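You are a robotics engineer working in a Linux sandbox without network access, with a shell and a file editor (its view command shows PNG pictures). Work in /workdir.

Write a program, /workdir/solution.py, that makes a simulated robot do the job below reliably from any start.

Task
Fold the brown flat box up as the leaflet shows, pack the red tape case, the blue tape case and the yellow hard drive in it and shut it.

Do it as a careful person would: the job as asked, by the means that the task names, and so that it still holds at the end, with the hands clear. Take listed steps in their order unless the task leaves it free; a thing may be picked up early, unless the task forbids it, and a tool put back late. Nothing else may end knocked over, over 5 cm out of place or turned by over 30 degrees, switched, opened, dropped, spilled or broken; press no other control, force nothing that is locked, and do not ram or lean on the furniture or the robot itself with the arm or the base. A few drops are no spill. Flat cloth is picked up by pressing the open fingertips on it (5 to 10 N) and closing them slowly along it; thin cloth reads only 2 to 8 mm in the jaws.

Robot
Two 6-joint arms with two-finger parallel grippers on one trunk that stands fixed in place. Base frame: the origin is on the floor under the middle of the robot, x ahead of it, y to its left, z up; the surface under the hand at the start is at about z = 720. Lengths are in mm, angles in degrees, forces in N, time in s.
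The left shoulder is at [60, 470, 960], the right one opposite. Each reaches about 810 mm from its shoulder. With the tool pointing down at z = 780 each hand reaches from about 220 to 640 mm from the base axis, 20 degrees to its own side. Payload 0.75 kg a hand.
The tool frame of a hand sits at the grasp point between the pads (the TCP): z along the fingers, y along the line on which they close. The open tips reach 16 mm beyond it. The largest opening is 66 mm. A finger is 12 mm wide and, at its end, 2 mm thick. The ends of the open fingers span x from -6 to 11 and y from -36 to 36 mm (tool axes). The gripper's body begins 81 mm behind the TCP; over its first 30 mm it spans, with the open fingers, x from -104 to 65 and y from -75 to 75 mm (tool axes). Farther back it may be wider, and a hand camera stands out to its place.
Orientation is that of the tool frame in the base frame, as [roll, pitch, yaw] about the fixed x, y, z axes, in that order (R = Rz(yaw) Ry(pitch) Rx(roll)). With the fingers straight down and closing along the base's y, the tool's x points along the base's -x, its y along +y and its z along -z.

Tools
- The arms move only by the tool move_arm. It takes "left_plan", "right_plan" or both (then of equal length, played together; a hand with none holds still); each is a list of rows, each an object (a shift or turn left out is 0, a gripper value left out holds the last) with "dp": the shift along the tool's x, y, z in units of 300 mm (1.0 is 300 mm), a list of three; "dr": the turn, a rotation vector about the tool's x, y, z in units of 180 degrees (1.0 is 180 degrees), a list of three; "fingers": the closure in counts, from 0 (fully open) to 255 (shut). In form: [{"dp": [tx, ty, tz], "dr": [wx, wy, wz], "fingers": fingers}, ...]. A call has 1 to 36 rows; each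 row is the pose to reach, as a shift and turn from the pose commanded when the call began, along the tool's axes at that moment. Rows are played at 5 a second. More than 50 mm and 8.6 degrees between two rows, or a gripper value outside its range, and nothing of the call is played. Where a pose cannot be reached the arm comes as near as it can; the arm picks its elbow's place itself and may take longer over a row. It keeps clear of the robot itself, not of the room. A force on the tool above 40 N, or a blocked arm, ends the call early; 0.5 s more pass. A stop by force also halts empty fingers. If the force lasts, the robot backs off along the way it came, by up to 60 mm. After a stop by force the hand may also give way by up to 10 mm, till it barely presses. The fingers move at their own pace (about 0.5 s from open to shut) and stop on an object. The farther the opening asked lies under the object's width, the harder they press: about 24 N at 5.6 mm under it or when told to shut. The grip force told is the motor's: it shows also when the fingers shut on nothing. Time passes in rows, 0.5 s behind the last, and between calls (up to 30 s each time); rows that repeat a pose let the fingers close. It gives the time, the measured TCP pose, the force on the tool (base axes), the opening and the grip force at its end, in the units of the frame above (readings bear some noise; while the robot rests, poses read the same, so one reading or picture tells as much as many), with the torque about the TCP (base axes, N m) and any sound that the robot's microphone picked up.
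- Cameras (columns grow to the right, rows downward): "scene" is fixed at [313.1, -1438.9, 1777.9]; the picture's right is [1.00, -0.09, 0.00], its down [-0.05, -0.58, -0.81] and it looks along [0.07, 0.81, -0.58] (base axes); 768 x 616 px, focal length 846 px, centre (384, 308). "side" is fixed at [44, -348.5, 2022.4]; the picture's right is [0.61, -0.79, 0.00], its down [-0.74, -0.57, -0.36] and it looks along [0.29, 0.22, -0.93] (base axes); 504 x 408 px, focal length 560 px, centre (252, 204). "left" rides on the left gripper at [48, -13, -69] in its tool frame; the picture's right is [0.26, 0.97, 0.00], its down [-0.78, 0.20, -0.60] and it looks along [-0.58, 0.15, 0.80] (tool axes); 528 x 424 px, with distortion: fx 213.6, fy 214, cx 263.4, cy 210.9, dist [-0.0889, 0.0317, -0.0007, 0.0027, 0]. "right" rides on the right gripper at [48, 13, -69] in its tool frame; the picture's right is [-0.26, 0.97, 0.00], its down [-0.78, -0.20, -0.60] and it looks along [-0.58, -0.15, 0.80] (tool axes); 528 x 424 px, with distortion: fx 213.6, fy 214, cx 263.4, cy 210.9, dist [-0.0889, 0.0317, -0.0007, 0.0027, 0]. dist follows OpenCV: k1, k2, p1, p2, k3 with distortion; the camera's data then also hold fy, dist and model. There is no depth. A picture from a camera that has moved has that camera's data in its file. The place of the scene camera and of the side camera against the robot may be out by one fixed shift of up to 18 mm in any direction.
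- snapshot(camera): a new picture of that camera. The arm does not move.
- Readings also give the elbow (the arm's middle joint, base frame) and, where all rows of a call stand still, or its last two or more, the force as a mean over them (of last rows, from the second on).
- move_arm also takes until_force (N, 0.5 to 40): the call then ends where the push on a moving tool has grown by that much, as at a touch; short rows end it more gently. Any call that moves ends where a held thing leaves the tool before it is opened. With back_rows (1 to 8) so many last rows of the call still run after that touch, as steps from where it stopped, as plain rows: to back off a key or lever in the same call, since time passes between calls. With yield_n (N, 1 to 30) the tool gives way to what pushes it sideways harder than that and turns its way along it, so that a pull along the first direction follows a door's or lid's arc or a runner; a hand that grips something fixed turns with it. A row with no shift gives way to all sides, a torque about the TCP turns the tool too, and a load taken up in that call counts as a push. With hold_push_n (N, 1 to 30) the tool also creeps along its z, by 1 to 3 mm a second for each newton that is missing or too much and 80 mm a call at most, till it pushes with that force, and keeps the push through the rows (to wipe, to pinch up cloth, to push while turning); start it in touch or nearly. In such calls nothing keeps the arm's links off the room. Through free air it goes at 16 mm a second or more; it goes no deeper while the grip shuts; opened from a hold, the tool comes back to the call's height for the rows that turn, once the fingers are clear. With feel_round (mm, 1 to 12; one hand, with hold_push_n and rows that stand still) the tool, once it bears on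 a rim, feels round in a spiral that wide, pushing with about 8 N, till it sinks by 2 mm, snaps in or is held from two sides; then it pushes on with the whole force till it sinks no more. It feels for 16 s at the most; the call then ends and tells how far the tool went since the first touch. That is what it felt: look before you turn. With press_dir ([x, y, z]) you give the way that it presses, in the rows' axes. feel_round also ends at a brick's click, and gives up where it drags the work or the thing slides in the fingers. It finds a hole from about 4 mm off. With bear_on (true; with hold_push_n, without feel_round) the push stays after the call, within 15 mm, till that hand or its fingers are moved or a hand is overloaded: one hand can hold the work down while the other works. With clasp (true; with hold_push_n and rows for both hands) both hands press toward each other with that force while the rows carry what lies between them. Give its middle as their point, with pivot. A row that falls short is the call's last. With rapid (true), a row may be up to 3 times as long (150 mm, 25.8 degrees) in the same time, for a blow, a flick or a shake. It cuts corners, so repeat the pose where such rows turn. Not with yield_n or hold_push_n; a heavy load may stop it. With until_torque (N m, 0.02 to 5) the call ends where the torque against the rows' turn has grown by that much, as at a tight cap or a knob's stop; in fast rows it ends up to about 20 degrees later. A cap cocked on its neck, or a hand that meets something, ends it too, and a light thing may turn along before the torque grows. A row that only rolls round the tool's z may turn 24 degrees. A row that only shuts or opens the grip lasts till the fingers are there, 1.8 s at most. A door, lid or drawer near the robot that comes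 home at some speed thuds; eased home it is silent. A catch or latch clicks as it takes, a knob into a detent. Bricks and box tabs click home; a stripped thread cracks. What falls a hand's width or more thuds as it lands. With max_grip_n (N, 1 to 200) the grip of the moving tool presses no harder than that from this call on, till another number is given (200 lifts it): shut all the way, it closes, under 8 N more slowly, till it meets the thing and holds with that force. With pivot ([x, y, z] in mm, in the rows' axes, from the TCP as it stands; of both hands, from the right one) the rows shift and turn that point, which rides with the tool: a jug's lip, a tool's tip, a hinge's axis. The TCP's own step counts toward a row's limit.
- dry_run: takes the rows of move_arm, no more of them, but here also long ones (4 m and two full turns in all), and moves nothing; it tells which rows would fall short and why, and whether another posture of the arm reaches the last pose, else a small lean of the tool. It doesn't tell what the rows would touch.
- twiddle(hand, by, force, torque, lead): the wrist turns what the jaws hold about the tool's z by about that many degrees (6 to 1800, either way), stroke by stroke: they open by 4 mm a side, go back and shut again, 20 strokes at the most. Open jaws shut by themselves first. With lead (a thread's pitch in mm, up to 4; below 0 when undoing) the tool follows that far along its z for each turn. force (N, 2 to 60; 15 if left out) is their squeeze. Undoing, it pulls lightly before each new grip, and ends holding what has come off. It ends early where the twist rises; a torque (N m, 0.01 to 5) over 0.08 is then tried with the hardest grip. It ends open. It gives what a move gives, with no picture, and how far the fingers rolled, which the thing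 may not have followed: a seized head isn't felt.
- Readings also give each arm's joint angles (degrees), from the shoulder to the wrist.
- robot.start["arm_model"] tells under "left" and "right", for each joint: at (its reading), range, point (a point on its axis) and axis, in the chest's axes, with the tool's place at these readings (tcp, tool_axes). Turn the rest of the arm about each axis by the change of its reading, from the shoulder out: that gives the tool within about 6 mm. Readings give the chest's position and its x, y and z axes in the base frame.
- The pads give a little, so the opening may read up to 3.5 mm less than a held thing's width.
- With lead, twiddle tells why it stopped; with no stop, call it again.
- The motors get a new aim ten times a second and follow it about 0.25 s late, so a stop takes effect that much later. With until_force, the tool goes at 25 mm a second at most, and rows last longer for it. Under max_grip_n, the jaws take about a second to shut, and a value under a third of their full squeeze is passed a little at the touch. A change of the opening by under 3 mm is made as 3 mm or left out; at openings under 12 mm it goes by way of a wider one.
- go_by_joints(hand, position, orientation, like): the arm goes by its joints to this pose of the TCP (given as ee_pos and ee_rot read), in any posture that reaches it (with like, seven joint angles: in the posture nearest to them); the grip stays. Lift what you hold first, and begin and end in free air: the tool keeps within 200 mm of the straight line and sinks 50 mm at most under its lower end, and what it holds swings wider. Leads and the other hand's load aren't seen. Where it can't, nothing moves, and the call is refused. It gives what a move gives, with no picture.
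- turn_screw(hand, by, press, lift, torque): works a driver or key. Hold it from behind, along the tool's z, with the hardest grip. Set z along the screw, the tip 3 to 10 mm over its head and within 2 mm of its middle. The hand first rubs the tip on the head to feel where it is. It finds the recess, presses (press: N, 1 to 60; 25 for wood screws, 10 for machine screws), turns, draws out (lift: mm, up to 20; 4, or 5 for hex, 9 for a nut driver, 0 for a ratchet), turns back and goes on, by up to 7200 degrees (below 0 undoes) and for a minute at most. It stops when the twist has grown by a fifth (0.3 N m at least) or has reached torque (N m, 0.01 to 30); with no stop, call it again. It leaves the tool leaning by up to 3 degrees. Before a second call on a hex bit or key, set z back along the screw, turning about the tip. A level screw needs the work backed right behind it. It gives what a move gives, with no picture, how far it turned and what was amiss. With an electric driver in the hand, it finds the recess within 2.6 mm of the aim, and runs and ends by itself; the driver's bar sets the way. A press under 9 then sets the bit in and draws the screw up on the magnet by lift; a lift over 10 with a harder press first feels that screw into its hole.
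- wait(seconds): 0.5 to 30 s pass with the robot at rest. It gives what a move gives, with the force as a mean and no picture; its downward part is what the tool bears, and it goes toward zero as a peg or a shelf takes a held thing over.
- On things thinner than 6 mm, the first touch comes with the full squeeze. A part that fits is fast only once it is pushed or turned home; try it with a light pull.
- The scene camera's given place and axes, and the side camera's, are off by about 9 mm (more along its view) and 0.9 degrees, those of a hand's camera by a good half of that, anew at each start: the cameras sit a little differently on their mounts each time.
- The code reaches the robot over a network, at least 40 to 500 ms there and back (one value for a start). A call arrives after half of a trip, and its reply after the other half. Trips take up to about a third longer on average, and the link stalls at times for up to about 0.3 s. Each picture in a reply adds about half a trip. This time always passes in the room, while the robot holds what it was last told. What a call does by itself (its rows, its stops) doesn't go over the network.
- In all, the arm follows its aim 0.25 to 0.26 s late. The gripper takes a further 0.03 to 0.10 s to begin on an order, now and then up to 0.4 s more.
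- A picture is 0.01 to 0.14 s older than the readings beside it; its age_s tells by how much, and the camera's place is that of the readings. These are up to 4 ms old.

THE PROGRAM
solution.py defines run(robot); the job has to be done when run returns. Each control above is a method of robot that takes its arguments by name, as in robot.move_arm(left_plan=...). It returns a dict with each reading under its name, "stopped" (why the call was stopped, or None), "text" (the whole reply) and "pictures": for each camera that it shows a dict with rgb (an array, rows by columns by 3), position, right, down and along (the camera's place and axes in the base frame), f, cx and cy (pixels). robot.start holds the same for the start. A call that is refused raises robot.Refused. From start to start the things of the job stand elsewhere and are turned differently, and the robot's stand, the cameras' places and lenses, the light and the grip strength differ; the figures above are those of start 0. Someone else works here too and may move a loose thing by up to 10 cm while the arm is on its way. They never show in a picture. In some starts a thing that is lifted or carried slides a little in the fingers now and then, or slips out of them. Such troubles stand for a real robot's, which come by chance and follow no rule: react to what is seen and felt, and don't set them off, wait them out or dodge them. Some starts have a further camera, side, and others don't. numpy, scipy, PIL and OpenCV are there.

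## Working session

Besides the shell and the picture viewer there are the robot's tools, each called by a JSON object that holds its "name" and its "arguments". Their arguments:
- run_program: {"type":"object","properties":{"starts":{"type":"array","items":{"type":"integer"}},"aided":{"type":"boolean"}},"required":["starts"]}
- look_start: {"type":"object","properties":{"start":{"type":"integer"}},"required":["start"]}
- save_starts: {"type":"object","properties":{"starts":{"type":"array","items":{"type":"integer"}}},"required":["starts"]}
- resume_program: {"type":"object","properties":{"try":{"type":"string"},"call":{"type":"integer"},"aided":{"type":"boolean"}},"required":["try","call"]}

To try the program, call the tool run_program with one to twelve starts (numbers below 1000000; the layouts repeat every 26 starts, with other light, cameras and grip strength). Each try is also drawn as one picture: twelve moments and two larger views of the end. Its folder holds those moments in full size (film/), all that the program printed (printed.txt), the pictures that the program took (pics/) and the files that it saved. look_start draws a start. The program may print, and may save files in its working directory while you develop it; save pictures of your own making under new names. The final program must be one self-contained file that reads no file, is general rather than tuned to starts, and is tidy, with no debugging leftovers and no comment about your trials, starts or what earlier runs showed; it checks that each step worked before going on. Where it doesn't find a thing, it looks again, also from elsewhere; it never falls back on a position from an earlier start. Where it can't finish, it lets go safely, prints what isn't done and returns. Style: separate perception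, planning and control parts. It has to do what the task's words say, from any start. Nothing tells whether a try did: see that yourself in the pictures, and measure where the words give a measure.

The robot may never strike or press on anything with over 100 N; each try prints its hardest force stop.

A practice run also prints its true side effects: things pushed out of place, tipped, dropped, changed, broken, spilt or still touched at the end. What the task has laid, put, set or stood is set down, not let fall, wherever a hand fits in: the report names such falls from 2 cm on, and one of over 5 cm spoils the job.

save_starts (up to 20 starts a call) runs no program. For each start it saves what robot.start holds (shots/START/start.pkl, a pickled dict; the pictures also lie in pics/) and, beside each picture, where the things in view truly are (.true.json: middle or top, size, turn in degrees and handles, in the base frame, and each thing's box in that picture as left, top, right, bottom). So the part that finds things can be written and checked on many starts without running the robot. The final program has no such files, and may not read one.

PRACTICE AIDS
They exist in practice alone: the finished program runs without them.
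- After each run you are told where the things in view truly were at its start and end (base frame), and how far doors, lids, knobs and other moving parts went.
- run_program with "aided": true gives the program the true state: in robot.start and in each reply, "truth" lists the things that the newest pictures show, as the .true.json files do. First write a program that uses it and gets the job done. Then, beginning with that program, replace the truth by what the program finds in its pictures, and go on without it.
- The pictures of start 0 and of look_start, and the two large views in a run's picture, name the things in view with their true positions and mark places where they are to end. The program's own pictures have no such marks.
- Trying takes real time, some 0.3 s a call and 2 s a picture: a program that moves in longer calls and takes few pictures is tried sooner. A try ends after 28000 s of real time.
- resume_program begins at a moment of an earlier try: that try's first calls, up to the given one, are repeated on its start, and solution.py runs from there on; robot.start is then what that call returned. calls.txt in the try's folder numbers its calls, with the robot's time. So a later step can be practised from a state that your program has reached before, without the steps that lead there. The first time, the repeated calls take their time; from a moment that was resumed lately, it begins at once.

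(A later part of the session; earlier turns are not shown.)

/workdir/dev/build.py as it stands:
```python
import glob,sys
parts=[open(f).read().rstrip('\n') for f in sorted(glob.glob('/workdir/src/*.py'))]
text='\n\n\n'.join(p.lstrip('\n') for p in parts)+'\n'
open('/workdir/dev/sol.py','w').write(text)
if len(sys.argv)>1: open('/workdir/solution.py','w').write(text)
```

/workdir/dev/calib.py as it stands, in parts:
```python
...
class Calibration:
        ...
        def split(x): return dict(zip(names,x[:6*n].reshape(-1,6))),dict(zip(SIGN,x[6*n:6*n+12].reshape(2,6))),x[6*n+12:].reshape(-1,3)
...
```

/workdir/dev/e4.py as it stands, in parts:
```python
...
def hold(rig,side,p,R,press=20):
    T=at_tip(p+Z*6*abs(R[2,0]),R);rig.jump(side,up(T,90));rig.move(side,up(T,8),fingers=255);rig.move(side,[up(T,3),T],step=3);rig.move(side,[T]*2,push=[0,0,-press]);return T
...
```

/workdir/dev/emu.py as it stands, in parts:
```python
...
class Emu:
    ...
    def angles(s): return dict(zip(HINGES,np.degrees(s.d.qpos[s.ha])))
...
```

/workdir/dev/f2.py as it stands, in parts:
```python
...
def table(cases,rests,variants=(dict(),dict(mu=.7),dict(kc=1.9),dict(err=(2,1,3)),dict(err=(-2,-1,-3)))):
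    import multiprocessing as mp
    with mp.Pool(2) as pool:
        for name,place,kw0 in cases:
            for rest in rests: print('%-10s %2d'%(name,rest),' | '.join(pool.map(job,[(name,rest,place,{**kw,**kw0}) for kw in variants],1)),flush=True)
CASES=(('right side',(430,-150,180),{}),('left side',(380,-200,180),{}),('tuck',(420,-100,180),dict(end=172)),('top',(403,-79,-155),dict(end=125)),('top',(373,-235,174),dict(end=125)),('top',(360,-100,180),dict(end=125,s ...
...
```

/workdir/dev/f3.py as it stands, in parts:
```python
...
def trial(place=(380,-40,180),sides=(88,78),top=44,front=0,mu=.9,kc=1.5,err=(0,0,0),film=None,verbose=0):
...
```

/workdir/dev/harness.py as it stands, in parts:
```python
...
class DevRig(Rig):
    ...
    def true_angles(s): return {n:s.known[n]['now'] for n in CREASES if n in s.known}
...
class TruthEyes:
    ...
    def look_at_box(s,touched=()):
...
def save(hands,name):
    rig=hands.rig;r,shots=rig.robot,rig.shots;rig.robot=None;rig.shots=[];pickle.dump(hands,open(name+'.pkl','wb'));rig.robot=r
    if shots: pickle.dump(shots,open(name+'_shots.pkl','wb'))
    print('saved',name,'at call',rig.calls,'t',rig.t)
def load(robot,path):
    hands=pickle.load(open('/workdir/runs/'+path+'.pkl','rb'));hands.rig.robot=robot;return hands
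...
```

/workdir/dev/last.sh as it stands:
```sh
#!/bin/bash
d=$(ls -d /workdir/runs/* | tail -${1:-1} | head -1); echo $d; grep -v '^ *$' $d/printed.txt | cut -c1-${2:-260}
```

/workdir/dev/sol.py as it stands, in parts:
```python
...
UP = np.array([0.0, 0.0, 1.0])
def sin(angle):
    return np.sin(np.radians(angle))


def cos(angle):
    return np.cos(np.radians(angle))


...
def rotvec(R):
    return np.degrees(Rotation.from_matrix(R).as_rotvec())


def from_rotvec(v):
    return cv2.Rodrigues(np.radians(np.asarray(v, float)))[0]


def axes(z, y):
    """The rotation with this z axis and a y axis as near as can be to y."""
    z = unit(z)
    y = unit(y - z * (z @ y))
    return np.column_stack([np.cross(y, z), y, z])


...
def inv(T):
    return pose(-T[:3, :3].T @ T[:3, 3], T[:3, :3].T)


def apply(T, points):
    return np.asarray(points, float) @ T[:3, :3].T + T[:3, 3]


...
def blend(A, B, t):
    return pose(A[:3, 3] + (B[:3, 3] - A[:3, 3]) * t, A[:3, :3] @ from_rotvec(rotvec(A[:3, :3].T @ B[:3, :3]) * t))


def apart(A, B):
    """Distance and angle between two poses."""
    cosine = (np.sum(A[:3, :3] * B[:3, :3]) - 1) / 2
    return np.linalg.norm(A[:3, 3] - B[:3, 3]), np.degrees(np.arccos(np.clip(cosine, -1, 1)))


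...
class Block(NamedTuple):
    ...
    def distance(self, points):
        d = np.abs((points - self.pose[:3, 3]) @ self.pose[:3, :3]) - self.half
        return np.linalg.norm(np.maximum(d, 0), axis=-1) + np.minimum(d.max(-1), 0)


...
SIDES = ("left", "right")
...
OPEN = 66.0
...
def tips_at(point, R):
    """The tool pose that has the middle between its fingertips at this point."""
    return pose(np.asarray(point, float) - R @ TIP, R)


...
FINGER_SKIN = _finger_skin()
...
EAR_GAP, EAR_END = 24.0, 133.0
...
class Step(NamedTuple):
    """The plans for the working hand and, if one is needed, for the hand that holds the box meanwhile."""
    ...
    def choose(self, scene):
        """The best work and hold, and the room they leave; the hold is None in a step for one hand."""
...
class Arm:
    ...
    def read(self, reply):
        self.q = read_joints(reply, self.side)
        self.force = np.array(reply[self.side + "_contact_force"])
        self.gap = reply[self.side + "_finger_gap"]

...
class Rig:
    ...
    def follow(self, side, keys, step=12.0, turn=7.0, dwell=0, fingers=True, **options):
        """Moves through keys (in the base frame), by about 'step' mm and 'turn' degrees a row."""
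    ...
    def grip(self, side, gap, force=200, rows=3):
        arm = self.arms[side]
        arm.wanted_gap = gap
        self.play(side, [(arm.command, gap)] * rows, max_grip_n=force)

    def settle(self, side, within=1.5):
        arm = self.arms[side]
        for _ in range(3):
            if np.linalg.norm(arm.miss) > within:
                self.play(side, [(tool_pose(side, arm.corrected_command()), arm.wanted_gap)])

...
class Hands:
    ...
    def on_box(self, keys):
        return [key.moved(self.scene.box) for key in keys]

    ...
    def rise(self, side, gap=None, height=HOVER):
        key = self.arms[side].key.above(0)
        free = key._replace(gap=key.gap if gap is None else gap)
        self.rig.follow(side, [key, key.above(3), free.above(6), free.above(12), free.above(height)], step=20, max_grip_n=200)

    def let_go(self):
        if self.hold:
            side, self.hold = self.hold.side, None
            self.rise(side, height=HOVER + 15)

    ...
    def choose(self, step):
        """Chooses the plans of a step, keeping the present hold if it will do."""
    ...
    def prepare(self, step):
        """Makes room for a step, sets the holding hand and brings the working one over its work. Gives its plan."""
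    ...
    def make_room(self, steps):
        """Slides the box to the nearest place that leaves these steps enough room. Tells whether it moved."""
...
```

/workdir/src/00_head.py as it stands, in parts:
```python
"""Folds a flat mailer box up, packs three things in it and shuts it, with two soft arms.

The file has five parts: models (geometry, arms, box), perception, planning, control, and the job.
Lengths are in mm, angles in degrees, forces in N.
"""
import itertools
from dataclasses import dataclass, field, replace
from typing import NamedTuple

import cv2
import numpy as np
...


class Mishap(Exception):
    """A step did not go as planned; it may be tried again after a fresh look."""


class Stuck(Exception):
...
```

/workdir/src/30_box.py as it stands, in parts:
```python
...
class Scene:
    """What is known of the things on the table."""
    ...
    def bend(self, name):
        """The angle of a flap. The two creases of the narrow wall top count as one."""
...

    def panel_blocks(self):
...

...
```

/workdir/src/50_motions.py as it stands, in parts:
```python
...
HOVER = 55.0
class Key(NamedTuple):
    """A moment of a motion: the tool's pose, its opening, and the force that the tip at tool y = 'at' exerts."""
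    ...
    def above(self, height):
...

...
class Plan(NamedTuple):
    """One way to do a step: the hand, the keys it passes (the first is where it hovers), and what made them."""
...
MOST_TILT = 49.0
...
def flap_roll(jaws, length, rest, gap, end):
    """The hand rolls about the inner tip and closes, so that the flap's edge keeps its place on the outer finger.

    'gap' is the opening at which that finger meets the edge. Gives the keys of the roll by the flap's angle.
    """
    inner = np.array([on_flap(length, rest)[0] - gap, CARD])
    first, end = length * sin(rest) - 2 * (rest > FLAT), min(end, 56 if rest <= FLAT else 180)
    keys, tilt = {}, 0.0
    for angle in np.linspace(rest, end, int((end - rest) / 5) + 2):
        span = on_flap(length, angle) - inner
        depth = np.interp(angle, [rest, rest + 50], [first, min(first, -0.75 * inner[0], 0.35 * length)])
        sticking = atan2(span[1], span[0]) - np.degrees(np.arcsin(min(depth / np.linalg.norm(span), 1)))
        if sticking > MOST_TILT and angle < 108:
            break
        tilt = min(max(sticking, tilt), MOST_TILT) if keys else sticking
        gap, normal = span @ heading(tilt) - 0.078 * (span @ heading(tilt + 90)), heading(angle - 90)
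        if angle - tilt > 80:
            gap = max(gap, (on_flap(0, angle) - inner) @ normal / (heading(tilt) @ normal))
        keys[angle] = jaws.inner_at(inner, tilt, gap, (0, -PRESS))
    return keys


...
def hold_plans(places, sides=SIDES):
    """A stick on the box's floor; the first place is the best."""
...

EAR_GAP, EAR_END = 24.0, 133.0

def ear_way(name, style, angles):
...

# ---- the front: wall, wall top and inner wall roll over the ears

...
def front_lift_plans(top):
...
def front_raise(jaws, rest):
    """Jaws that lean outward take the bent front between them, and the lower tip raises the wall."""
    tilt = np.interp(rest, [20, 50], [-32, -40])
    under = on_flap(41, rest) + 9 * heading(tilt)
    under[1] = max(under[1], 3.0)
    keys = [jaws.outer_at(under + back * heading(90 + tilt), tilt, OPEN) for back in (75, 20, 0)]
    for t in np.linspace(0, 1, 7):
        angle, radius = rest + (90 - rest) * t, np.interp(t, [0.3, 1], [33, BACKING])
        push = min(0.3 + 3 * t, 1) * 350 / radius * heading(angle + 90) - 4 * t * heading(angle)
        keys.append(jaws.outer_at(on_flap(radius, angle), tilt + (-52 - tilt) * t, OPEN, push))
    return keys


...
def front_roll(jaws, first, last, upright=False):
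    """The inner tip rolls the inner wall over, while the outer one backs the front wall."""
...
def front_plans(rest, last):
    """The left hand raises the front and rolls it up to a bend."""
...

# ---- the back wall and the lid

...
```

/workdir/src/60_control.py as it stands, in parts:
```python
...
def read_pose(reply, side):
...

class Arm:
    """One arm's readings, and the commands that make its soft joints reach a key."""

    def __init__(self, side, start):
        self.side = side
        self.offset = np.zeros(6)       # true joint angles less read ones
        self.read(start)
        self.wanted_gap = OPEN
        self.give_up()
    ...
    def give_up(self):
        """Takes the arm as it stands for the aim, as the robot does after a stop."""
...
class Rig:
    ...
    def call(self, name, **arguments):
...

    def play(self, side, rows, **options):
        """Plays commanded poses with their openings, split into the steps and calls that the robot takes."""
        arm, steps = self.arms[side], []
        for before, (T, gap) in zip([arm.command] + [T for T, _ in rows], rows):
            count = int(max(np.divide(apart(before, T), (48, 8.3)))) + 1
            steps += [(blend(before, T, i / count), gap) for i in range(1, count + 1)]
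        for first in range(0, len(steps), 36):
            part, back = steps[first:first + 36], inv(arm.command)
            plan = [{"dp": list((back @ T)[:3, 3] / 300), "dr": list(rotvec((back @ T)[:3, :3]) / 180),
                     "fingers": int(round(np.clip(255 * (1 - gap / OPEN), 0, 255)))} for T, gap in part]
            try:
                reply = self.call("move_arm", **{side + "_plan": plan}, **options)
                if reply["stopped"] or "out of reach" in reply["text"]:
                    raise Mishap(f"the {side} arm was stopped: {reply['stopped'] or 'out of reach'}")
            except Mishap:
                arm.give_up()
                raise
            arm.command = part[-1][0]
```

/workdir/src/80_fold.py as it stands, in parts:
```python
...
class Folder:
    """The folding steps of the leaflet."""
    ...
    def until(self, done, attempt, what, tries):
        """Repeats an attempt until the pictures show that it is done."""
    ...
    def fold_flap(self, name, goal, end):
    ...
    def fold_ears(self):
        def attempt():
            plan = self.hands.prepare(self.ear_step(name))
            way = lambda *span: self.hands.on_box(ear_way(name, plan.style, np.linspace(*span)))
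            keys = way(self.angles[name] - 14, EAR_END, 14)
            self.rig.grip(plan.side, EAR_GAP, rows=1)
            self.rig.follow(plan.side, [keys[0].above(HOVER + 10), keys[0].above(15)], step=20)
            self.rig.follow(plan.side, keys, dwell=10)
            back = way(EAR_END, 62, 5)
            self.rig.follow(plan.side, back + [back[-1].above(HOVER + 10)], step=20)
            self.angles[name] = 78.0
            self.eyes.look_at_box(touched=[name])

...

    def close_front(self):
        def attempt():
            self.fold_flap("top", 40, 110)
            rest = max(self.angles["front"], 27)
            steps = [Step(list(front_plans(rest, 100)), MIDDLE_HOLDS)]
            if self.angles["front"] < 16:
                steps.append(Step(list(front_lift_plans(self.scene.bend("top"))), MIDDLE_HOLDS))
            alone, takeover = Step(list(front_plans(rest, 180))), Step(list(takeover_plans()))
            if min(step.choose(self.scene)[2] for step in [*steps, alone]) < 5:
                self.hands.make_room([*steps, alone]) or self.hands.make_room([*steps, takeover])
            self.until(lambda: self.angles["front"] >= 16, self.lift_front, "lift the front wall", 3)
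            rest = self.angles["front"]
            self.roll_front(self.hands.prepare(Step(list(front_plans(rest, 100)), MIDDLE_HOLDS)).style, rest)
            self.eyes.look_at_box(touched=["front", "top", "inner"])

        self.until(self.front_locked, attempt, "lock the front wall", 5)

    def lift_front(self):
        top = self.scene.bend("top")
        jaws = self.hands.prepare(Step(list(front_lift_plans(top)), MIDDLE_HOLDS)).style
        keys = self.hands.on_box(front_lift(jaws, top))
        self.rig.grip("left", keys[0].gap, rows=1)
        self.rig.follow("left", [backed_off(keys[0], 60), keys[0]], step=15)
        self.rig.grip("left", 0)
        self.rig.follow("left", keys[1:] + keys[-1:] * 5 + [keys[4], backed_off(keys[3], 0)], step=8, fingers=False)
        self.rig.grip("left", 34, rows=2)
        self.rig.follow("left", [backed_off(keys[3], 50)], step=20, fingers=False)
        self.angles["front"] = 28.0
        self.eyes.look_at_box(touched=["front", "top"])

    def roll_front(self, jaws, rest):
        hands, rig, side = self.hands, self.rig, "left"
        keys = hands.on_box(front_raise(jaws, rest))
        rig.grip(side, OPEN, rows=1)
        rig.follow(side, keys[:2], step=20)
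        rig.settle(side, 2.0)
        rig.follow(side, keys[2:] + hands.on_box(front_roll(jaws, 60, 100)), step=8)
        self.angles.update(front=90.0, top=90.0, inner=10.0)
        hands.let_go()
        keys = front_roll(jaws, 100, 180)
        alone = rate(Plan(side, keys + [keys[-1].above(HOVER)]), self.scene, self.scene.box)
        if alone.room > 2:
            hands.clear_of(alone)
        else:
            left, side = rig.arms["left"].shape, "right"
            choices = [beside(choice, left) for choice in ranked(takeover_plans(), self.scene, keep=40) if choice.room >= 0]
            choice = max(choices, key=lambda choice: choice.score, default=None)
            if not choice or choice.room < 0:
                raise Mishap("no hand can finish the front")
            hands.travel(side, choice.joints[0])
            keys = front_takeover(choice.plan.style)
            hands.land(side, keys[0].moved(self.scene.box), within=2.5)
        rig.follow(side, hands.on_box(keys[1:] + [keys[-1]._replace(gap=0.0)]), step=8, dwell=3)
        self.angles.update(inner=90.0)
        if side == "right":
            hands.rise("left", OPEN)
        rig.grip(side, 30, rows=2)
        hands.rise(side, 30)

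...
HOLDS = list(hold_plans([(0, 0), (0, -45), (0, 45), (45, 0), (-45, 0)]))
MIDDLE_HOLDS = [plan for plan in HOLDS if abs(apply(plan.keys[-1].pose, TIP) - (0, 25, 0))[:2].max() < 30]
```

```bash
cd /workdir/dev; python3 - <<'E'
import f3
f3.film_from=36
print(f3.trial(film='a',verbose=150))
E
```

```text
4 l2 tip [102 0 80] miss [0 -0 -0] F [0 0 0] gap 25 | box [380, -39] 180.0 to=44 rs=88 rfe=74 rbe=74 ls=78 lfe=74 lbe=74
5 l4 tip [102 -0 34] miss [-0 -0 0] F [0 0 0] gap 25 | box [380, -39] 180.0 
6 l2 tip [102 -0 25] miss [-0 -0 0] F [0 0 0] gap 25 | box [380, -39] 180.0 
7 l3 tip [102 -0 25] miss [-0 -0 -0] F [0 -0 0] gap 2 | box [380, -40] 180.0 
8 l4 tip [102 -0 26] miss [-0 -0 0] F [0 -0 0] gap 2 | box [399, -20] 179.9 
9 l2 tip [102 -0 26] miss [-0 -0 0] F [0 0 0] gap 25 | box [399, -20] 179.9 
10 l7 tip [102 -0 81] miss [-0 -0 0] F [0 0 0] gap 25 | box [399, -20] 179.9 
15 r2 tip [0 45 75] miss [0 -0 -0] F [0 0 0] gap -2 | box [399, -20] 179.9 
16 r4 tip [0 45 13] miss [0 0 -0] F [0 0 0] gap -2 | box [399, -20] 179.9 
17 r4 tip [1 46 5] miss [1 1 -0] F [-1 -0 13] gap -2 | box [399, -20] 179.8 
20 l1 tip [-32 -180 61] miss [0 0 -0] F [0 0 0] gap 30 | box [399, -20] 179.8 
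21 l5 tip [-20 -137 20] miss [-0 -0 0] F [0 0 0] gap 30 | box [399, -20] 179.8 
22 l3 tip [-20 -138 19] miss [0 -0 -1] F [4 -7 7] gap 2 | box [399, -20] 179.7 
23 l23 tip [-20 -123 43] miss [4 2 -4] F [0 5 -5] gap 2 | box [394, -22] 179.6 fr=28 to=40 rfe=78
24 l2 tip [-24 -125 47] miss [0 1 -0] F [0 0 0] gap 34 | box [394, -22] 179.6 fr=23 to=44
25 l3 tip [-35 -144 93] miss [0 0 0] F [0 0 0] gap 34 | box [394, -22] 179.6 
26 look box [394, -22] 179.6 
27 r8 tip [-5 43 75] miss [0 -0 -0] F [0 0 0] gap -2 | box [394, -22] 179.6 
30 r4 tip [0 -0 14] miss [0 -0 0] F [0 0 0] gap -2 | box [394, -22] 179.6 
31 r4 tip [1 1 6] miss [1 1 -0] F [1 -1 14] gap -2 | box [394, -22] 179.8 
34 l1 tip [-0 -135 92] miss [-0 0 0] F [0 0 0] gap 66 | box [394, -22] 179.8 
35 l4 tip [0 -105 46] miss [0 -0 0] F [0 0 0] gap 66 | box [395, -22] 179.8 
36 l17 tip [-3 -60 46] miss [3 4 13] F [13 -17 33] gap 51 | box [389, -25] -179.1 fr=82 to=72 in=9 rfe=89 ls=83 lfe=97
37 r8 tip [-9 -17 77] miss [-2 1 0] F [0 0 0] gap -2 | box [388, -40] -179.9 fr=60 to=93 in=18 ls=90 lfe=88
39 l10 tip [-3 -67 31] miss [1 12 14] F [11 -1 19] gap 41 | box [390, -27] 179.1 fr=75 to=40 in=86 rs=93 rfe=99
40 l2 tip [-3 -66 31] miss [1 9 13] F [3 0 5] gap 40 | box [390, -23] 179.2 
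41 l8 tip [-4 -62 72] miss [0 0 -0] F [-0 0 -0] gap 41 | box [390, -11] 179.6 tilt8 fr=72 to=44 in=80 rfe=89
42 look box [390, -11] 179.6 tilt8 
23/44/-0 72/44/80 -- F42
```

View /workdir/viz/a.png

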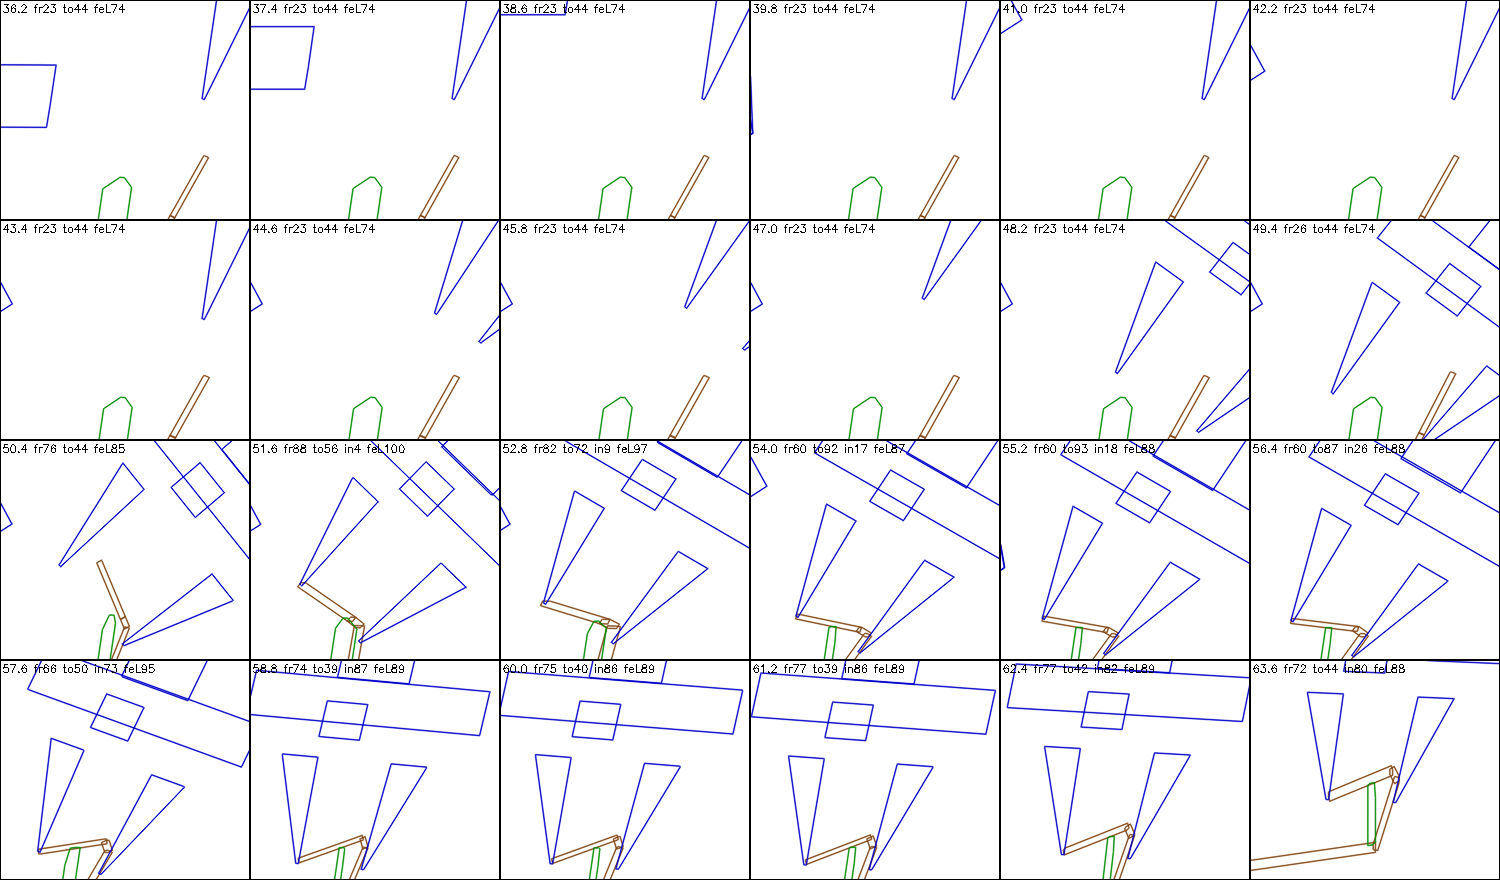

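```bash
cd /workdir; python3 - <<'E'
p='/workdir/src/50_motions.py';s=open(p).read()
s=s.replace("if sticking > MOST_TILT and angle < 108:","if sticking > MOST_TILT and angle < 98:")
open(p,'w').write(s)
p='/workdir/src/80_fold.py';s=open(p).read()
a=s.index('    def close_front(self):');b=s.index('    def lift_front(')
s=s[:a]+'''    def close_front(self):
        def attempt():
            self.fold_flap("top", 60, 135)
            steps = [Step(list(front_plans(max(self.angles["front"], 27), 180)), REAR_HOLDS)]
            if self.angles["front"] < 16:
                steps.append(Step(list(front_lift_plans(self.scene.bend("top"))), REAR_HOLDS))
            if min(step.choose(self.scene)[2] for step in steps) < 5:
                self.hands.make_room(steps)
            self.until(lambda: self.angles["front"] >= 16, self.lift_front, "lift the front wall", 3)
            rest = self.angles["front"]
            self.roll_front(self.hands.prepare(Step(list(front_plans(rest, 180)), REAR_HOLDS)).style, rest)
            self.eyes.look_at_box(touched=["front", "top", "inner"])

        self.until(self.front_locked, attempt, "lock the front wall", 5)

'''+s[b:]
s=s.replace("Step(list(front_lift_plans(top)), MIDDLE_HOLDS)","Step(list(front_lift_plans(top)), REAR_HOLDS)")
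a=s.index('    def roll_front(');b=s.index('    # ---- the back wall')
s=s[:a]+'''    def roll_front(self, jaws, rest):
        hands, rig, side = self.hands, self.rig, "left"
        keys = hands.on_box(front_raise(jaws, rest) + front_roll(jaws, 60, 180))
        rig.grip(side, OPEN, rows=1)
        rig.follow(side, keys[:2], step=20)
        rig.settle(side, 2.0)
        for part in ([[key] for key in keys[2:]] if rig.verbose else [keys[2:]]):
            rig.follow(side, part, step=8)
        rig.follow(side, [keys[-1]._replace(gap=0.0)], dwell=3)
        self.angles.update(front=90.0, top=90.0, inner=90.0)
        rig.grip(side, 30, rows=2)
        hands.rise(side, 30)

'''+s[b:]
s=s[:s.index('MIDDLE_HOLDS =')]+'REAR_HOLDS = list(hold_plans([(0, 30), (0, 48), (40, 40), (-40, 40)], ["right"]))\n'
open(p,'w').write(s)
E
python3 dev/build.py; cd dev; cat > f5.py <<'E'
import f2,f3
f2.table([f2.CASES[3][:2]+(dict(end=135),),f2.CASES[4][:2]+(dict(end=135),)],(32,38,44,53))
f3.table([dict(top=t) for t in (62,70,80)]+[dict(top=70,sides=(94,94))])
E
time python3 f5.py
```

```text
top        32  86> 44 d 4 F29 |  83> 42 d 3 F27 |  85> 44 d10 F29 |  85> 43 d 4 F34 |  86> 44 d 4 F29
top        38  89> 46 d 2 F31 |  86> 44 d 2 F29 |  89> 46 d 4 F31 | 126> 69 d 3 F28 |  90> 47 d 2 F31
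top        44 129> 71 d 2 F30 | 128> 70 d 3 F30 | 127> 70 d 4 F35 | 127> 69 d 3 F34 | 132> 73 d 3 F34
top        53 131> 72 d 4 F34 | 131> 72 d 4 F34 | 128> 70 d 4 F34 | 127> 70 d 4 F33 | 134> 74 d 4 F35
top        32  81> 41 d 1 F35 |  79> 40 d 1 F35 |  85> 44 d12 F35 |  84> 43 d 3 F34 |  86> 44 d 4 F29
top        38  89> 46 d 3 F35 |  87> 45 d 2 F35 |  76> 39 d16 F35 | 127> 70 d 2 F34 |  88> 46 d 3 F36
top        44 129> 71 d 1 F35 | 127> 70 d 0 F35 | 127> 70 d 1 F34 | 127> 70 d 1 F34 | 125> 69 d 4 F37
top        53 130> 71 d 2 F32 | 130> 72 d 2 F32 | 126> 69 d 2 F32 | 127> 70 d 1 F29 | 134> 74 d 3 F36
{'top': 62} 23/62/-0 90/90/90 OK F31 | 23/62/-0 90/90/90 OK F32 | 26/62/-0 89/90/90 OK F31 | -0/70/-0 21/70/0 90/90/90 OK F30
{'top': 70} 25/70/0 90/90/90 OK F34 | 24/70/0 90/90/90 OK F32 | 23/70/0 47/70/24 -- F38 | 21/70/-0 90/90/90 OK F29
{'top': 80} 22/80/0 89/90/90 OK F31 | 22/80/0 47/80/10 -- F40 | 23/80/0 42/79/26 -- F42 | 20/80/0 47/53/61 -- F37
{'top': 70, 'sides': (94, 94)} 24/70/0 89/90/90 OK F31 | 24/70/0 89/90/90 OK F30 | 25/70/0 89/90/90 OK F32 | 21/70/0 89/90/90 OK F31
real	4m0.191s
user	7m21.586s
sys	0m0.242s
```

```bash
cd /workdir/dev; cat > f5.py <<'E'
from harness import *
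S=Scene();S.angles.update({'left side':92,'right side':92});B=S.panel_blocks()['left side']
skin=np.vstack([np.linspace(FINGER_SKIN[i:i+4],FINGER_SKIN[i+4:i+8],6).reshape(-1,3) for i in range(0,24,4)])
for tilt in (0,15,26,35):
  row=[]
  for slant in (-25,-12,0,15,30):
    lean=from_rotvec(tilt*np.cross(UP,[-sin(slant),-cos(slant),0]));d=[]
    for flip in (1,-1):
      keys=ear_way('left front ear',(lean,flip),np.linspace(-50,EAR_END,20));f=skin+[0,12,0];f=np.vstack([f,f*[1,-1,1]])
      d.append(min(B.distance(apply(k.pose,f)).min() for k in keys))
    row.append('%d:%.0f/%.0f'%(slant,*d))
  print(tilt,row)
E
python3 f5.py
```

```text
0 ['-25:-1/-0', '-12:-1/-0', '0:-1/-0', '15:-1/-0', '30:-1/-0']
15 ['-25:4/6', '-12:2/4', '0:1/2', '15:-1/-0', '30:-1/-1']
26 ['-25:9/10', '-12:5/6', '0:2/3', '15:-1/-0', '30:-1/-1']
35 ['-25:12/13', '-12:7/8', '0:3/4', '15:-1/-1', '30:-1/-1']
```

```bash
cd /workdir; python3 - <<'E'
p='/workdir/src/50_motions.py';s=open(p).read()
a=s.index('EAR_GAP, EAR_END');b=s.index('# ---- the front:')
s=s[:a]+'''EAR_GAP, EAR_END = 26.0, 128.0


def ear_way(name, style, angles):
    across, along = -1 if "left" in name else 1, -1 if "front" in name else 1
    (lean, flip), keys = style, []
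    outward = lambda angle: np.array([across * cos(angle), along * sin(angle), 0])
    for angle in angles:
        R = lean @ axes(-UP, flip * outward(min(angle, 15 + 0.66 * angle)))
        gap = np.interp(angle, [60, 100], [EAR_GAP, max(14, 44 * np.hypot(*lean[:2, 2]))])
        outer = np.array([101.5 * across, 73.2 * along, 9 + 6 * abs(R[2, 0])]) + 43 * outward(angle + 90) + 1.5 * outward(angle)
        keys.append(Key(tips_at(outer - flip * R[:, 1] * gap / 2, R), gap))
    return keys


def ear_plans(name, rest):
    across, along = -1 if "left" in name else 1, -1 if "front" in name else 1
    for tilt, slant, flip in itertools.product((0, 15, 26, 35), (0, -15, -30, 12), (1, -1)):
        lean = from_rotvec(tilt * np.cross(UP, [across * sin(slant), along * cos(slant), 0]))
        keys = ear_way(name, (lean, flip), np.linspace(rest - 8, EAR_END, 5))
        for side in SIDES if tilt or not slant else ():
            yield Plan(side, [keys[0].above(HOVER + 10), *keys, keys[2].above(HOVER + 10)], tilt / 10 + abs(slant) / 20, (lean, flip))


'''+s[b:]
open(p,'w').write(s)
p='/workdir/src/80_fold.py';s=open(p).read()
s=s.replace("self.angles[name] - 14, EAR_END","self.angles[name] - 8, EAR_END").replace('self.fold_flap("top", 60, 135)','self.fold_flap("top", 56, 122)')
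open(p,'w').write(s)
E
python3 dev/build.py; cd dev; sed -i 's/f=skin+\[0,12,0\];f=np.vstack(\[f,f\*\[1,-1,1\]\])/F=lambda k:np.vstack([skin+[0,k.gap\/2,0],(skin+[0,k.gap\/2,0])*[1,-1,1]])/; s/apply(k.pose,f)/apply(k.pose,F(k))/; s/(-25,-12,0,15,30)/(-30,-15,0,12)/' f5.py; python3 f5.py
cd ..; cat > solution.py <<'E'
import sys; sys.path.insert(0,'/workdir/dev')
from harness import *
@guard
def run(robot):
    hands=load(robot,'032_start17/ears');rig=hands.rig;F=Folder(hands);S=hands.scene
    rig.verbose=0
    F.fold_flap("top", 56, 122);save(hands,'top');rig.verbose=70
    def until(done,attempt,what,tries):
        if not done(): attempt();save(hands,what.split()[0])
    F.until=until
    F.close_front();print(rig.true_angles(),rig.heard)
E
```

```text
0 ['-30:8/9', '-15:8/9', '0:8/9', '12:8/9']
15 ['-30:15/17', '-15:13/14', '0:10/11', '12:8/9']
26 ['-30:19/20', '-15:15/17', '0:11/12', '12:7/8']
35 ['-30:22/23', '-15:17/19', '0:11/13', '12:6/8']
```

{"name": "resume_program", "arguments": {"try": "032_start17", "call": 325, "aided": true}}

```text
start 17: the program ran to its end; ended at 570 s after 132 calls; force stops 0; side effects: masters is still touched; masters front is still touched; masters inner is still touched; picture: runs/034_start17/film.png
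truly, at the start (base frame, mm): brown flat box middle [400.0, -77.0, 721.0], turned -178.0 degrees; red tape case middle [481.0, 347.0, 740.0], turned 28.0 degrees; brown flat box inside top [400.0, -79.0, 723.0], turned -178.0 degrees; blue tape case middle [521.0, 272.0, 740.0], turned 28.0 degrees; yellow hard drive middle [561.0, 197.0, 740.0], turned 28.0 degrees; brown flat box right side middle [277.0, -81.0, 721.0], turned to 0.0 degrees (shut 90.0, open 0.0); brown flat box right front ear middle [274.0, 19.0, 721.0], turned to -0.0 degrees (shut 90.0, open 0.0); brown flat box right back ear middle [280.0, -178.0, 721.0], turned to 0.0 degrees (shut 90.0, open 0.0); brown flat box front wall middle [397.0, 21.0, 721.0], turned to -0.0 degrees (shut 90.0, open 0.0); brown flat box wall top middle [397.0, 46.0, 721.0], turned to -0.0 degrees (shut 90.0, open 0.0); brown flat box back wall middle [403.0, -176.0, 721.0], turned to -0.0 degrees (shut 90.0, open 0.0); brown flat box inner wall middle [396.0, 70.0, 721.0], turned to 0.0 degrees (shut 90.0, open 0.0); brown flat box right lid wing middle [293.0, -275.0, 721.0], turned to 0.0 degrees (shut 90.0, open 0.0); brown flat box lid middle [406.0, -269.0, 721.0], turned to 0.0 degrees (shut 90.0, open 0.0); brown flat box left side middle [523.0, -74.0, 721.0], turned to 0.0 degrees (shut 90.0, open 0.0); small work board middle [521.0, 272.0, 726.0], turned 28.0 degrees
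truly, at the end (base frame, mm): brown flat box middle [367.0, 55.0, 721.0], turned -154.0 degrees; red tape case middle [481.0, 347.0, 740.0], turned 28.0 degrees; brown flat box inside top [368.0, 53.0, 723.0], turned -154.0 degrees; blue tape case middle [521.0, 272.0, 740.0], turned 28.0 degrees; yellow hard drive middle [561.0, 197.0, 740.0], turned 28.0 degrees; brown flat box wall top middle [334.0, 121.0, 764.0], turned to 97.6 degrees (shut 90.0, open 0.0); brown flat box inner wall middle [339.0, 111.0, 744.0], turned to 60.0 degrees (shut 90.0, open 0.0); brown flat box front wall middle [333.0, 124.0, 743.0], turned to 88.5 degrees (shut 90.0, open 0.0); brown flat box right back ear middle [332.0, -50.0, 743.0], turned to 76.6 degrees (shut 90.0, open 0.0); brown flat box back wall middle [410.0, -33.0, 722.0], turned to 0.2 degrees (shut 90.0, open 0.0); brown flat box right side middle [276.0, 10.0, 743.0], turned to 90.2 degrees (shut 90.0, open 0.0); brown flat box left front ear middle [401.0, 153.0, 743.0], turned to 89.5 degrees (shut 90.0, open 0.0); brown flat box right front ear middle [268.0, 88.0, 743.0], turned to 89.5 degrees (shut 90.0, open 0.0); brown flat box left side middle [458.0, 100.0, 743.0], turned to 90.2 degrees (shut 90.0, open 0.0); brown flat box left back ear middle [472.0, 17.0, 743.0], turned to 73.5 degrees (shut 90.0, open 0.0); brown flat box lid middle [451.0, -117.0, 722.0], turned to -0.3 degrees (shut 90.0, open 0.0)
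truly, parts that move: brown flat box right side turns from 90 (shut) to 0 (open) degrees: 0 at the start, 0 to 90.2 on the way, 90.2 at the end; brown flat box right front ear turns from 90 (shut) to 0 (open) degrees: -0 at the start, -0 to 110.7 on the way, 89.5 at the end; brown flat box right back ear turns from 90 (shut) to 0 (open) degrees: 0 at the start, 0 to 76.9 on the way, 76.6 at the end; brown flat box front wall turns from 90 (shut) to 0 (open) degrees: -0 at the start, -0.2 to 92.4 on the way, 88.5 at the end; brown flat box wall top turns from 90 (shut) to 0 (open) degrees: -0 at the start, -0 to 124.5 on the way, 97.6 at the end; brown flat box back wall turns from 90 (shut) to 0 (open) degrees: -0 at the start, -0.3 to 1.7 on the way, 0.2 at the end; brown flat box inner wall turns from 90 (shut) to 0 (open) degrees: 0 at the start, -0.8 to 60 on the way, 60 at the end; brown flat box right lid wing turns from 90 (shut) to 0 (open) degrees: 0 at the start, 0 to 0.1 on the way, 0.1 at the end
```

```bash
/workdir/dev/last.sh 1 150
```

```text
/workdir/runs/034_start17
346 look box [382, -78] -159.0 to=18
362 look box [383, -80] -159.0 to=30
379 look box [383, -80] -159.0 to=41
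397 look box [382, -78] -159.0 to=73
saved top at call 397 t 495.7
404 r4 tip [101 36 33] miss [-1 1 -0] F [-0 -0 1] gap 25 | box [382, -78] -159.0 
405 r2 tip [101 37 26] miss [-1 2 0] F [-0 -0 2] gap 25 | box [382, -78] -159.0 
406 r3 tip [101 36 25] miss [-0 1 -1] F [-1 1 6] gap 2 | box [382, -78] -160.0 
407 r12 tip [101 36 25] miss [1 -0 -1] F [5 3 1] gap 2 | box [361, 61] -150.0 
408 r2 tip [101 36 25] miss [1 -1 -1] F [1 1 2] gap 25 | box [360, 62] -150.0 
420 r4 tip [41 41 12] miss [1 1 -1] F [3 2 1] gap 0 | box [360, 62] -150.0 
421 r4 tip [39 40 5] miss [-1 0 -1] F [-7 -5 17] gap 0 | box [360, 62] -150.0 
428 l5 tip [-21 -125 29] miss [-1 1 1] F [1 -3 2] gap 30 | box [360, 61] -150.0 
429 l3 tip [-22 -126 28] miss [-1 0 -0] F [1 -7 4] gap 2 | box [360, 61] -150.0 to=77
430 l22 tip [-22 -110 52] miss [-2 2 2] F [-4 6 -4] gap 2 | box [360, 60] -150.0 fr=33 to=65 rs=82
431 l2 tip [-22 -110 52] miss [-2 2 2] F [-2 4 -3] gap 34 | box [360, 60] -150.0 fr=28
436 look box [360, 60] -150.0 
saved lift at call 436 t 546.8
443 l4 tip [-1 -105 53] miss [-1 0 1] F [1 -3 2] gap 66 | box [360, 60] -150.0 
444 l3 tip [-1 -93 36] miss [-1 0 0] F [0 -4 2] gap 66 | box [360, 60] -150.0 
445 l2 tip [-2 -78 39] miss [-2 1 2] F [2 -6 2] gap 66 | box [360, 60] -150.0 fr=41
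446 l1 tip [-2 -71 48] miss [-2 6 5] F [-3 3 -8] gap 66 | box [360, 60] -150.0 fr=54 rfe=80 lfe=79
447 l1 tip [-2 -66 55] miss [-2 8 6] F [-1 0 -8] gap 66 | box [360, 60] -150.0 tilt1 fr=67 rfe=84 lfe=83
448 l1 tip [-2 -62 60] miss [-2 8 8] F [-0 -3 -3] gap 66 | box [361, 59] -151.0 tilt2 fr=78 rfe=87 lfe=88
449 l1 tip [-2 -59 61] miss [-5 9 8] F [-1 -4 -1] gap 66 | box [362, 59] -151.0 tilt1 fr=86 rfe=96 lfe=98
450 l1 tip [-2 -57 61] miss [-6 8 6] F [-1 -5 -1] gap 66 | box [364, 58] -152.0 tilt1 fr=92 rfe=103 ls=82 lfe=104
451 l1 tip [-3 -58 60] miss [-8 5 6] F [-3 -15 10] gap 66 | box [365, 56] -153.0 rfe=111 lfe=108
452 l2 tip [2 -66 50] miss [-7 5 4] F [-1 -3 2] gap 49 | box [368, 54] -154.0 fr=86 rfe=94 lfe=94
453 l2 tip [5 -66 39] miss [-3 3 -2] F [0 -3 -0] gap 43 | box [368, 54] -154.0 fr=81 to=87 in=4 rs=87 rfe=89 ls=87 lfe=89
454 l2 tip [5 -67 34] miss [-3 2 -1] F [2 -7 10] gap 40 | box [368, 54] -154.0 to=95 in=11 rs=90 ls=90
455 l2 tip [5 -66 30] miss [-3 4 1] F [1 -4 12] gap 33 | box [368, 54] -154.0 fr=84 to=86 in=37
456 l2 tip [6 -70 22] miss [-3 2 -3] F [-0 -1 6] gap 27 | box [368, 54] -154.0 fr=88 to=98 in=51
TEXT 457 stopped in row 1 (left hand): the held thing left the tool; the commanded pose is now the measured one
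457 l1 tip [6 -70 22] miss [-2 6 0] F [1 -3 -0] gap 18 | box [367, 55] -154.0 in=60
Traceback (most recent call last):
  File "/workdir/dev/harness.py", line 71, in run
    try: main(robot)
         ~~~~^^^^^^^
  File "solution.py", line 11, in run
    F.close_front();print(rig.true_angles(),rig.heard)
    ~~~~~~~~~~~~~^^
  File "/workdir/dev/sol.py", line 1311, in close_front
    self.until(self.front_locked, attempt, "lock the front wall", 5)
    ~~~~~~~~~~^^^^^^^^^^^^^^^^^^^^^^^^^^^^^^^^^^^^^^^^^^^^^^^^^^^^^^
  File "solution.py", line 9, in until
    if not done(): attempt();save(hands,what.split()[0])
                   ~~~~~~~^^
  File "/workdir/dev/sol.py", line 1308, in attempt
    self.roll_front(self.hands.prepare(Step(list(front_plans(rest, 180)), REAR_HOLDS)).style, rest)
    ~~~~~~~~~~~~~~~^^^^^^^^^^^^^^^^^^^^^^^^^^^^^^^^^^^^^^^^^^^^^^^^^^^^^^^^^^^^^^^^^^^^^^^^^^^^^^^^
  File "/workdir/dev/sol.py", line 1333, in roll_front
    rig.follow(side, part, step=8)
    ~~~~~~~~~~^^^^^^^^^^^^^^^^^^^^
  File "/workdir/dev/sol.py", line 1021, in follow
    self.play(side, rows + rows[-1:] * dwell, **options)
    ~~~~~~~~~^^^^^^^^^^^^^^^^^^^^^^^^^^^^^^^^^^^^^^^^^^^
  File "/workdir/dev/sol.py", line 1047, in play
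    raise Mishap(f"the {side} arm was stopped: {reply['stopped'] or 'out of reach'}")
sol.Mishap: the left arm was stopped: stopped in row 1 (left hand): the held thing left the tool; the commanded pose is now the measured one
```

```bash
cd /workdir; python3 - <<'E'
p='/workdir/src/60_control.py';s=open(p).read()
a=s.index('    def play(self')
s=s[:a]+'''    def play(self, side, rows, carrying=False, **options):
        """Plays commanded poses with their openings. Card that slides out of the jaws is no reason to stop."""
        arm, slips = self.arms[side], 0
        while rows:
            plan, done, last, back = [], [], arm.command, inv(arm.command)
            for index, (T, gap) in enumerate(rows):
                count = int(max(np.divide(apart(last, T), (48, 8.3)))) + 1
                plan += [(blend(last, T, i / count), gap) for i in range(1, count + 1)]
                done += [index] * (count - 1) + [index + 1]
                last = T
            plan = plan[:36]
            try:
                reply = self.call("move_arm", **{side + "_plan": [as_row(back @ T, gap) for T, gap in plan]}, **options)
                stop = reply["stopped"] or "out of reach" * ("out of reach" in reply["text"])
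                if stop and (carrying or slips > 3 or "left the tool" not in stop):
                    raise Mishap(f"the {side} arm was stopped: {stop}")
            except Mishap:
                arm.give_up()
                raise
            if stop:
                row = re.search(r"row (\\d+)", stop)
                arm.command, slips = read_pose(reply, side), slips + 1
                rows = rows[([0] + done)[int(row[1]) - 1 if row else len(plan) - 1]:]
            else:
                arm.command, rows = plan[-1][0], rows[done[len(plan) - 1]:]
'''
s=s.replace('''class Arm:''','''def as_row(step, gap):
    return {"dp": list(step[:3, 3] / 300), "dr": list(rotvec(step[:3, :3]) / 180),
            "fingers": int(round(np.clip(255 * (1 - gap / OPEN), 0, 255)))}


class Arm:''')
open(p,'w').write(s)
p='/workdir/src/00_head.py';s=open(p).read()
s=s.replace("import itertools\n","import itertools\nimport re\n");open(p,'w').write(s)
p='/workdir/src/50_motions.py';s=open(p).read()
s=s.replace("* 350 / radius *","* 240 / radius *");open(p,'w').write(s)
E
python3 dev/build.py; cat > solution.py <<'E'
import sys; sys.path.insert(0,'/workdir/dev')
from harness import *
@guard
def run(robot):
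    hands=load(robot,'034_start17/lift');rig=hands.rig;F=Folder(hands);S=hands.scene
    hands.hold=[p for p in REAR_HOLDS if np.allclose(p.keys[-1].pose,hands.hold.keys[-1].pose)][0]
    def until(done,attempt,what,tries):
        if not done(): attempt();save(hands,what.split()[0])
    F.until=until
    F.close_front();print(rig.true_angles(),rig.heard)
    hands.let_go();hands.eyes.look_at_box(['x']);save(hands,'front')
E
```

```text
(no output)
```

{"name": "resume_program", "arguments": {"try": "034_start17", "call": 436, "aided": true}}

```text
start 17: the program ran to its end; ended at 582 s after 36 calls; force stops 0; side effects: none; picture: runs/035_start17/film.png
truly, at the start (base frame, mm): brown flat box middle [400.0, -77.0, 721.0], turned -178.0 degrees; red tape case middle [481.0, 347.0, 740.0], turned 28.0 degrees; brown flat box inside top [400.0, -79.0, 723.0], turned -178.0 degrees; blue tape case middle [521.0, 272.0, 740.0], turned 28.0 degrees; yellow hard drive middle [561.0, 197.0, 740.0], turned 28.0 degrees; brown flat box right side middle [277.0, -81.0, 721.0], turned to 0.0 degrees (shut 90.0, open 0.0); brown flat box right front ear middle [274.0, 19.0, 721.0], turned to -0.0 degrees (shut 90.0, open 0.0); brown flat box right back ear middle [280.0, -178.0, 721.0], turned to 0.0 degrees (shut 90.0, open 0.0); brown flat box front wall middle [397.0, 21.0, 721.0], turned to -0.0 degrees (shut 90.0, open 0.0); brown flat box wall top middle [397.0, 46.0, 721.0], turned to -0.0 degrees (shut 90.0, open 0.0); brown flat box back wall middle [403.0, -176.0, 721.0], turned to -0.0 degrees (shut 90.0, open 0.0); brown flat box inner wall middle [396.0, 70.0, 721.0], turned to 0.0 degrees (shut 90.0, open 0.0); brown flat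 box right lid wing middle [293.0, -275.0, 721.0], turned to 0.0 degrees (shut 90.0, open 0.0); brown flat box lid middle [406.0, -269.0, 721.0], turned to 0.0 degrees (shut 90.0, open 0.0); brown flat box left side middle [523.0, -74.0, 721.0], turned to 0.0 degrees (shut 90.0, open 0.0); small work board middle [521.0, 272.0, 726.0], turned 28.0 degrees
truly, at the end (base frame, mm): brown flat box middle [362.0, 63.0, 722.0], turned -152.0 degrees; red tape case middle [481.0, 347.0, 740.0], turned 28.0 degrees; brown flat box inside top [363.0, 61.0, 723.0], turned -152.0 degrees; blue tape case middle [521.0, 272.0, 740.0], turned 28.0 degrees; yellow hard drive middle [561.0, 197.0, 740.0], turned 28.0 degrees; brown flat box inner wall middle [323.0, 134.0, 768.0], turned to 33.0 degrees (shut 90.0, open 0.0); brown flat box wall top middle [313.0, 153.0, 757.0], turned to 73.9 degrees (shut 90.0, open 0.0); brown flat box front wall middle [319.0, 143.0, 738.0], turned to 49.5 degrees (shut 90.0, open 0.0); brown flat box left front ear middle [392.0, 163.0, 743.0], turned to 87.3 degrees (shut 90.0, open 0.0); brown flat box right front ear middle [261.0, 93.0, 743.0], turned to 87.3 degrees (shut 90.0, open 0.0); brown flat box right back ear middle [331.0, -44.0, 743.0], turned to 76.6 degrees (shut 90.0, open 0.0); brown flat box right side middle [272.0, 15.0, 743.0], turned to 90.4 degrees (shut 90.0, open 0.0); brown flat box back wall middle [408.0, -24.0, 722.0], turned to -0.1 degrees (shut 90.0, open 0.0); brown flat box left side middle [451.0, 110.0, 743.0], turned to 90.4 degrees (shut 90.0, open 0.0); brown flat box left back ear middle [468.0, 29.0, 743.0], turned to 73.5 degrees (shut 90.0, open 0.0); brown flat box lid middle [452.0, -106.0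, 722.0], turned to 0.1 degrees (shut 90.0, open 0.0)
truly, parts that move: brown flat box right side turns from 90 (shut) to 0 (open) degrees: 0 at the start, 0 to 90.4 on the way, 90.4 at the end; brown flat box right front ear turns from 90 (shut) to 0 (open) degrees: -0 at the start, -0 to 104.5 on the way, 87.3 at the end; brown flat box right back ear turns from 90 (shut) to 0 (open) degrees: 0 at the start, 0 to 76.9 on the way, 76.6 at the end; brown flat box front wall turns from 90 (shut) to 0 (open) degrees: -0 at the start, -0.2 to 91.8 on the way, 49.5 at the end; brown flat box wall top turns from 90 (shut) to 0 (open) degrees: -0 at the start, -0 to 124.5 on the way, 73.9 at the end; brown flat box back wall turns from 90 (shut) to 0 (open) degrees: -0 at the start, -0.3 to 0.7 on the way, -0.1 at the end; brown flat box inner wall turns from 90 (shut) to 0 (open) degrees: 0 at the start, -0.8 to 61.5 on the way, 33 at the end; brown flat box right lid wing turns from 90 (shut) to 0 (open) degrees: 0 at the start, 0 to 0.1 on the way, 0.1 at the end
```

```bash
/workdir/dev/last.sh 1 250
```

```text
/workdir/runs/035_start17
443 l4 tip [-1 -105 54] miss [-1 0 2] F [2 -4 2] gap 66 | box [360, 60] -150.0 
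444 l1 tip [-1 -103 52] miss [-1 2 0] F [2 -2 3] gap 66 | box [360, 60] -150.0 
445 l3 tip [-1 -93 36] miss [-1 0 0] F [1 -4 2] gap 66 | box [360, 60] -150.0 
446 l2 tip [-2 -79 38] miss [-2 0 1] F [1 -7 1] gap 66 | box [360, 60] -150.0 fr=38
447 l1 tip [-2 -72 45] miss [-2 5 2] F [-2 3 -7] gap 66 | box [360, 60] -150.0 fr=51 rfe=79 lfe=78
448 l1 tip [-2 -70 51] miss [-2 4 2] F [-2 1 -7] gap 66 | box [360, 60] -150.0 fr=60 rfe=82 lfe=81
449 l1 tip [-2 -65 56] miss [-2 4 4] F [1 -3 -2] gap 66 | box [360, 59] -150.0 tilt1 fr=71 rfe=85 lfe=84
450 l1 tip [-2 -62 58] miss [-4 5 4] F [-2 -4 -2] gap 66 | box [362, 59] -151.0 fr=80 rfe=89 lfe=91
451 l1 tip [-3 -58 59] miss [-5 5 4] F [-2 -4 2] gap 66 | box [362, 58] -151.0 fr=90 rfe=100 lfe=101
452 l1 tip [-2 -58 57] miss [-5 2 3] F [-0 -12 9] gap 66 | box [363, 58] -151.0 rfe=104 ls=83
453 l2 tip [-0 -64 49] miss [-6 4 3] F [-1 -6 4] gap 49 | box [365, 56] -153.0 
454 l2 tip [2 -64 38] miss [-3 2 -2] F [-1 -2 -1] gap 46 | box [365, 56] -153.0 fr=85 to=84 in=3 rs=87 rfe=91 ls=87 lfe=91
455 l2 tip [2 -65 33] miss [-3 1 -2] F [0 -8 8] gap 40 | box [365, 56] -153.0 to=95 in=11 rs=90 ls=90
456 l2 tip [2 -66 26] miss [-3 1 -4] F [0 -3 7] gap 35 | box [365, 56] -153.0 fr=88 to=98 in=29
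457 l2 tip [2 -67 23] miss [-3 3 -2] F [0 -1 7] gap 27 | box [365, 56] -153.0 in=45
TEXT 458 stopped in row 1 (left hand): the held thing left the tool; the commanded pose is now the measured one
458 l1 tip [2 -70 22] miss [-3 4 1] F [2 -1 0] gap 19 | box [365, 56] -153.0 in=60
459 l1 tip [2 -70 22] miss [-3 4 1] F [-1 -3 4] gap 19 | box [365, 56] -153.0 
460 l1 tip [2 -70 22] miss [-1 6 3] F [-1 6 -0] gap 18 | box [363, 58] -152.0 
461 l4 tip [2 -70 22] miss [-1 5 3] F [-1 5 -1] gap 18 | box [363, 59] -152.0 
462 l2 tip [2 -70 23] miss [-2 5 3] F [1 5 -0] gap 31 | box [363, 59] -152.0 in=49
467 look box [362, 63] -152.0 fr=50 to=74 in=33 rfe=87 lfe=87
saved lock at call 467 t 577.2
{'front': 49.5, 'top': 73.9, 'inner': 33.0, 'back': -0.1, 'lid': 0.1, 'tuck': 0.0, 'right side': 90.4, 'right front ear': 87.3, 'right back ear': 76.6, 'right wing': 0.1, 'left side': 90.4, 'left front ear': 87.3, 'left back ear': 73.5, 'left wing': 
472 look box [362, 63] -152.0 
saved front at call 472 t 580.5
```

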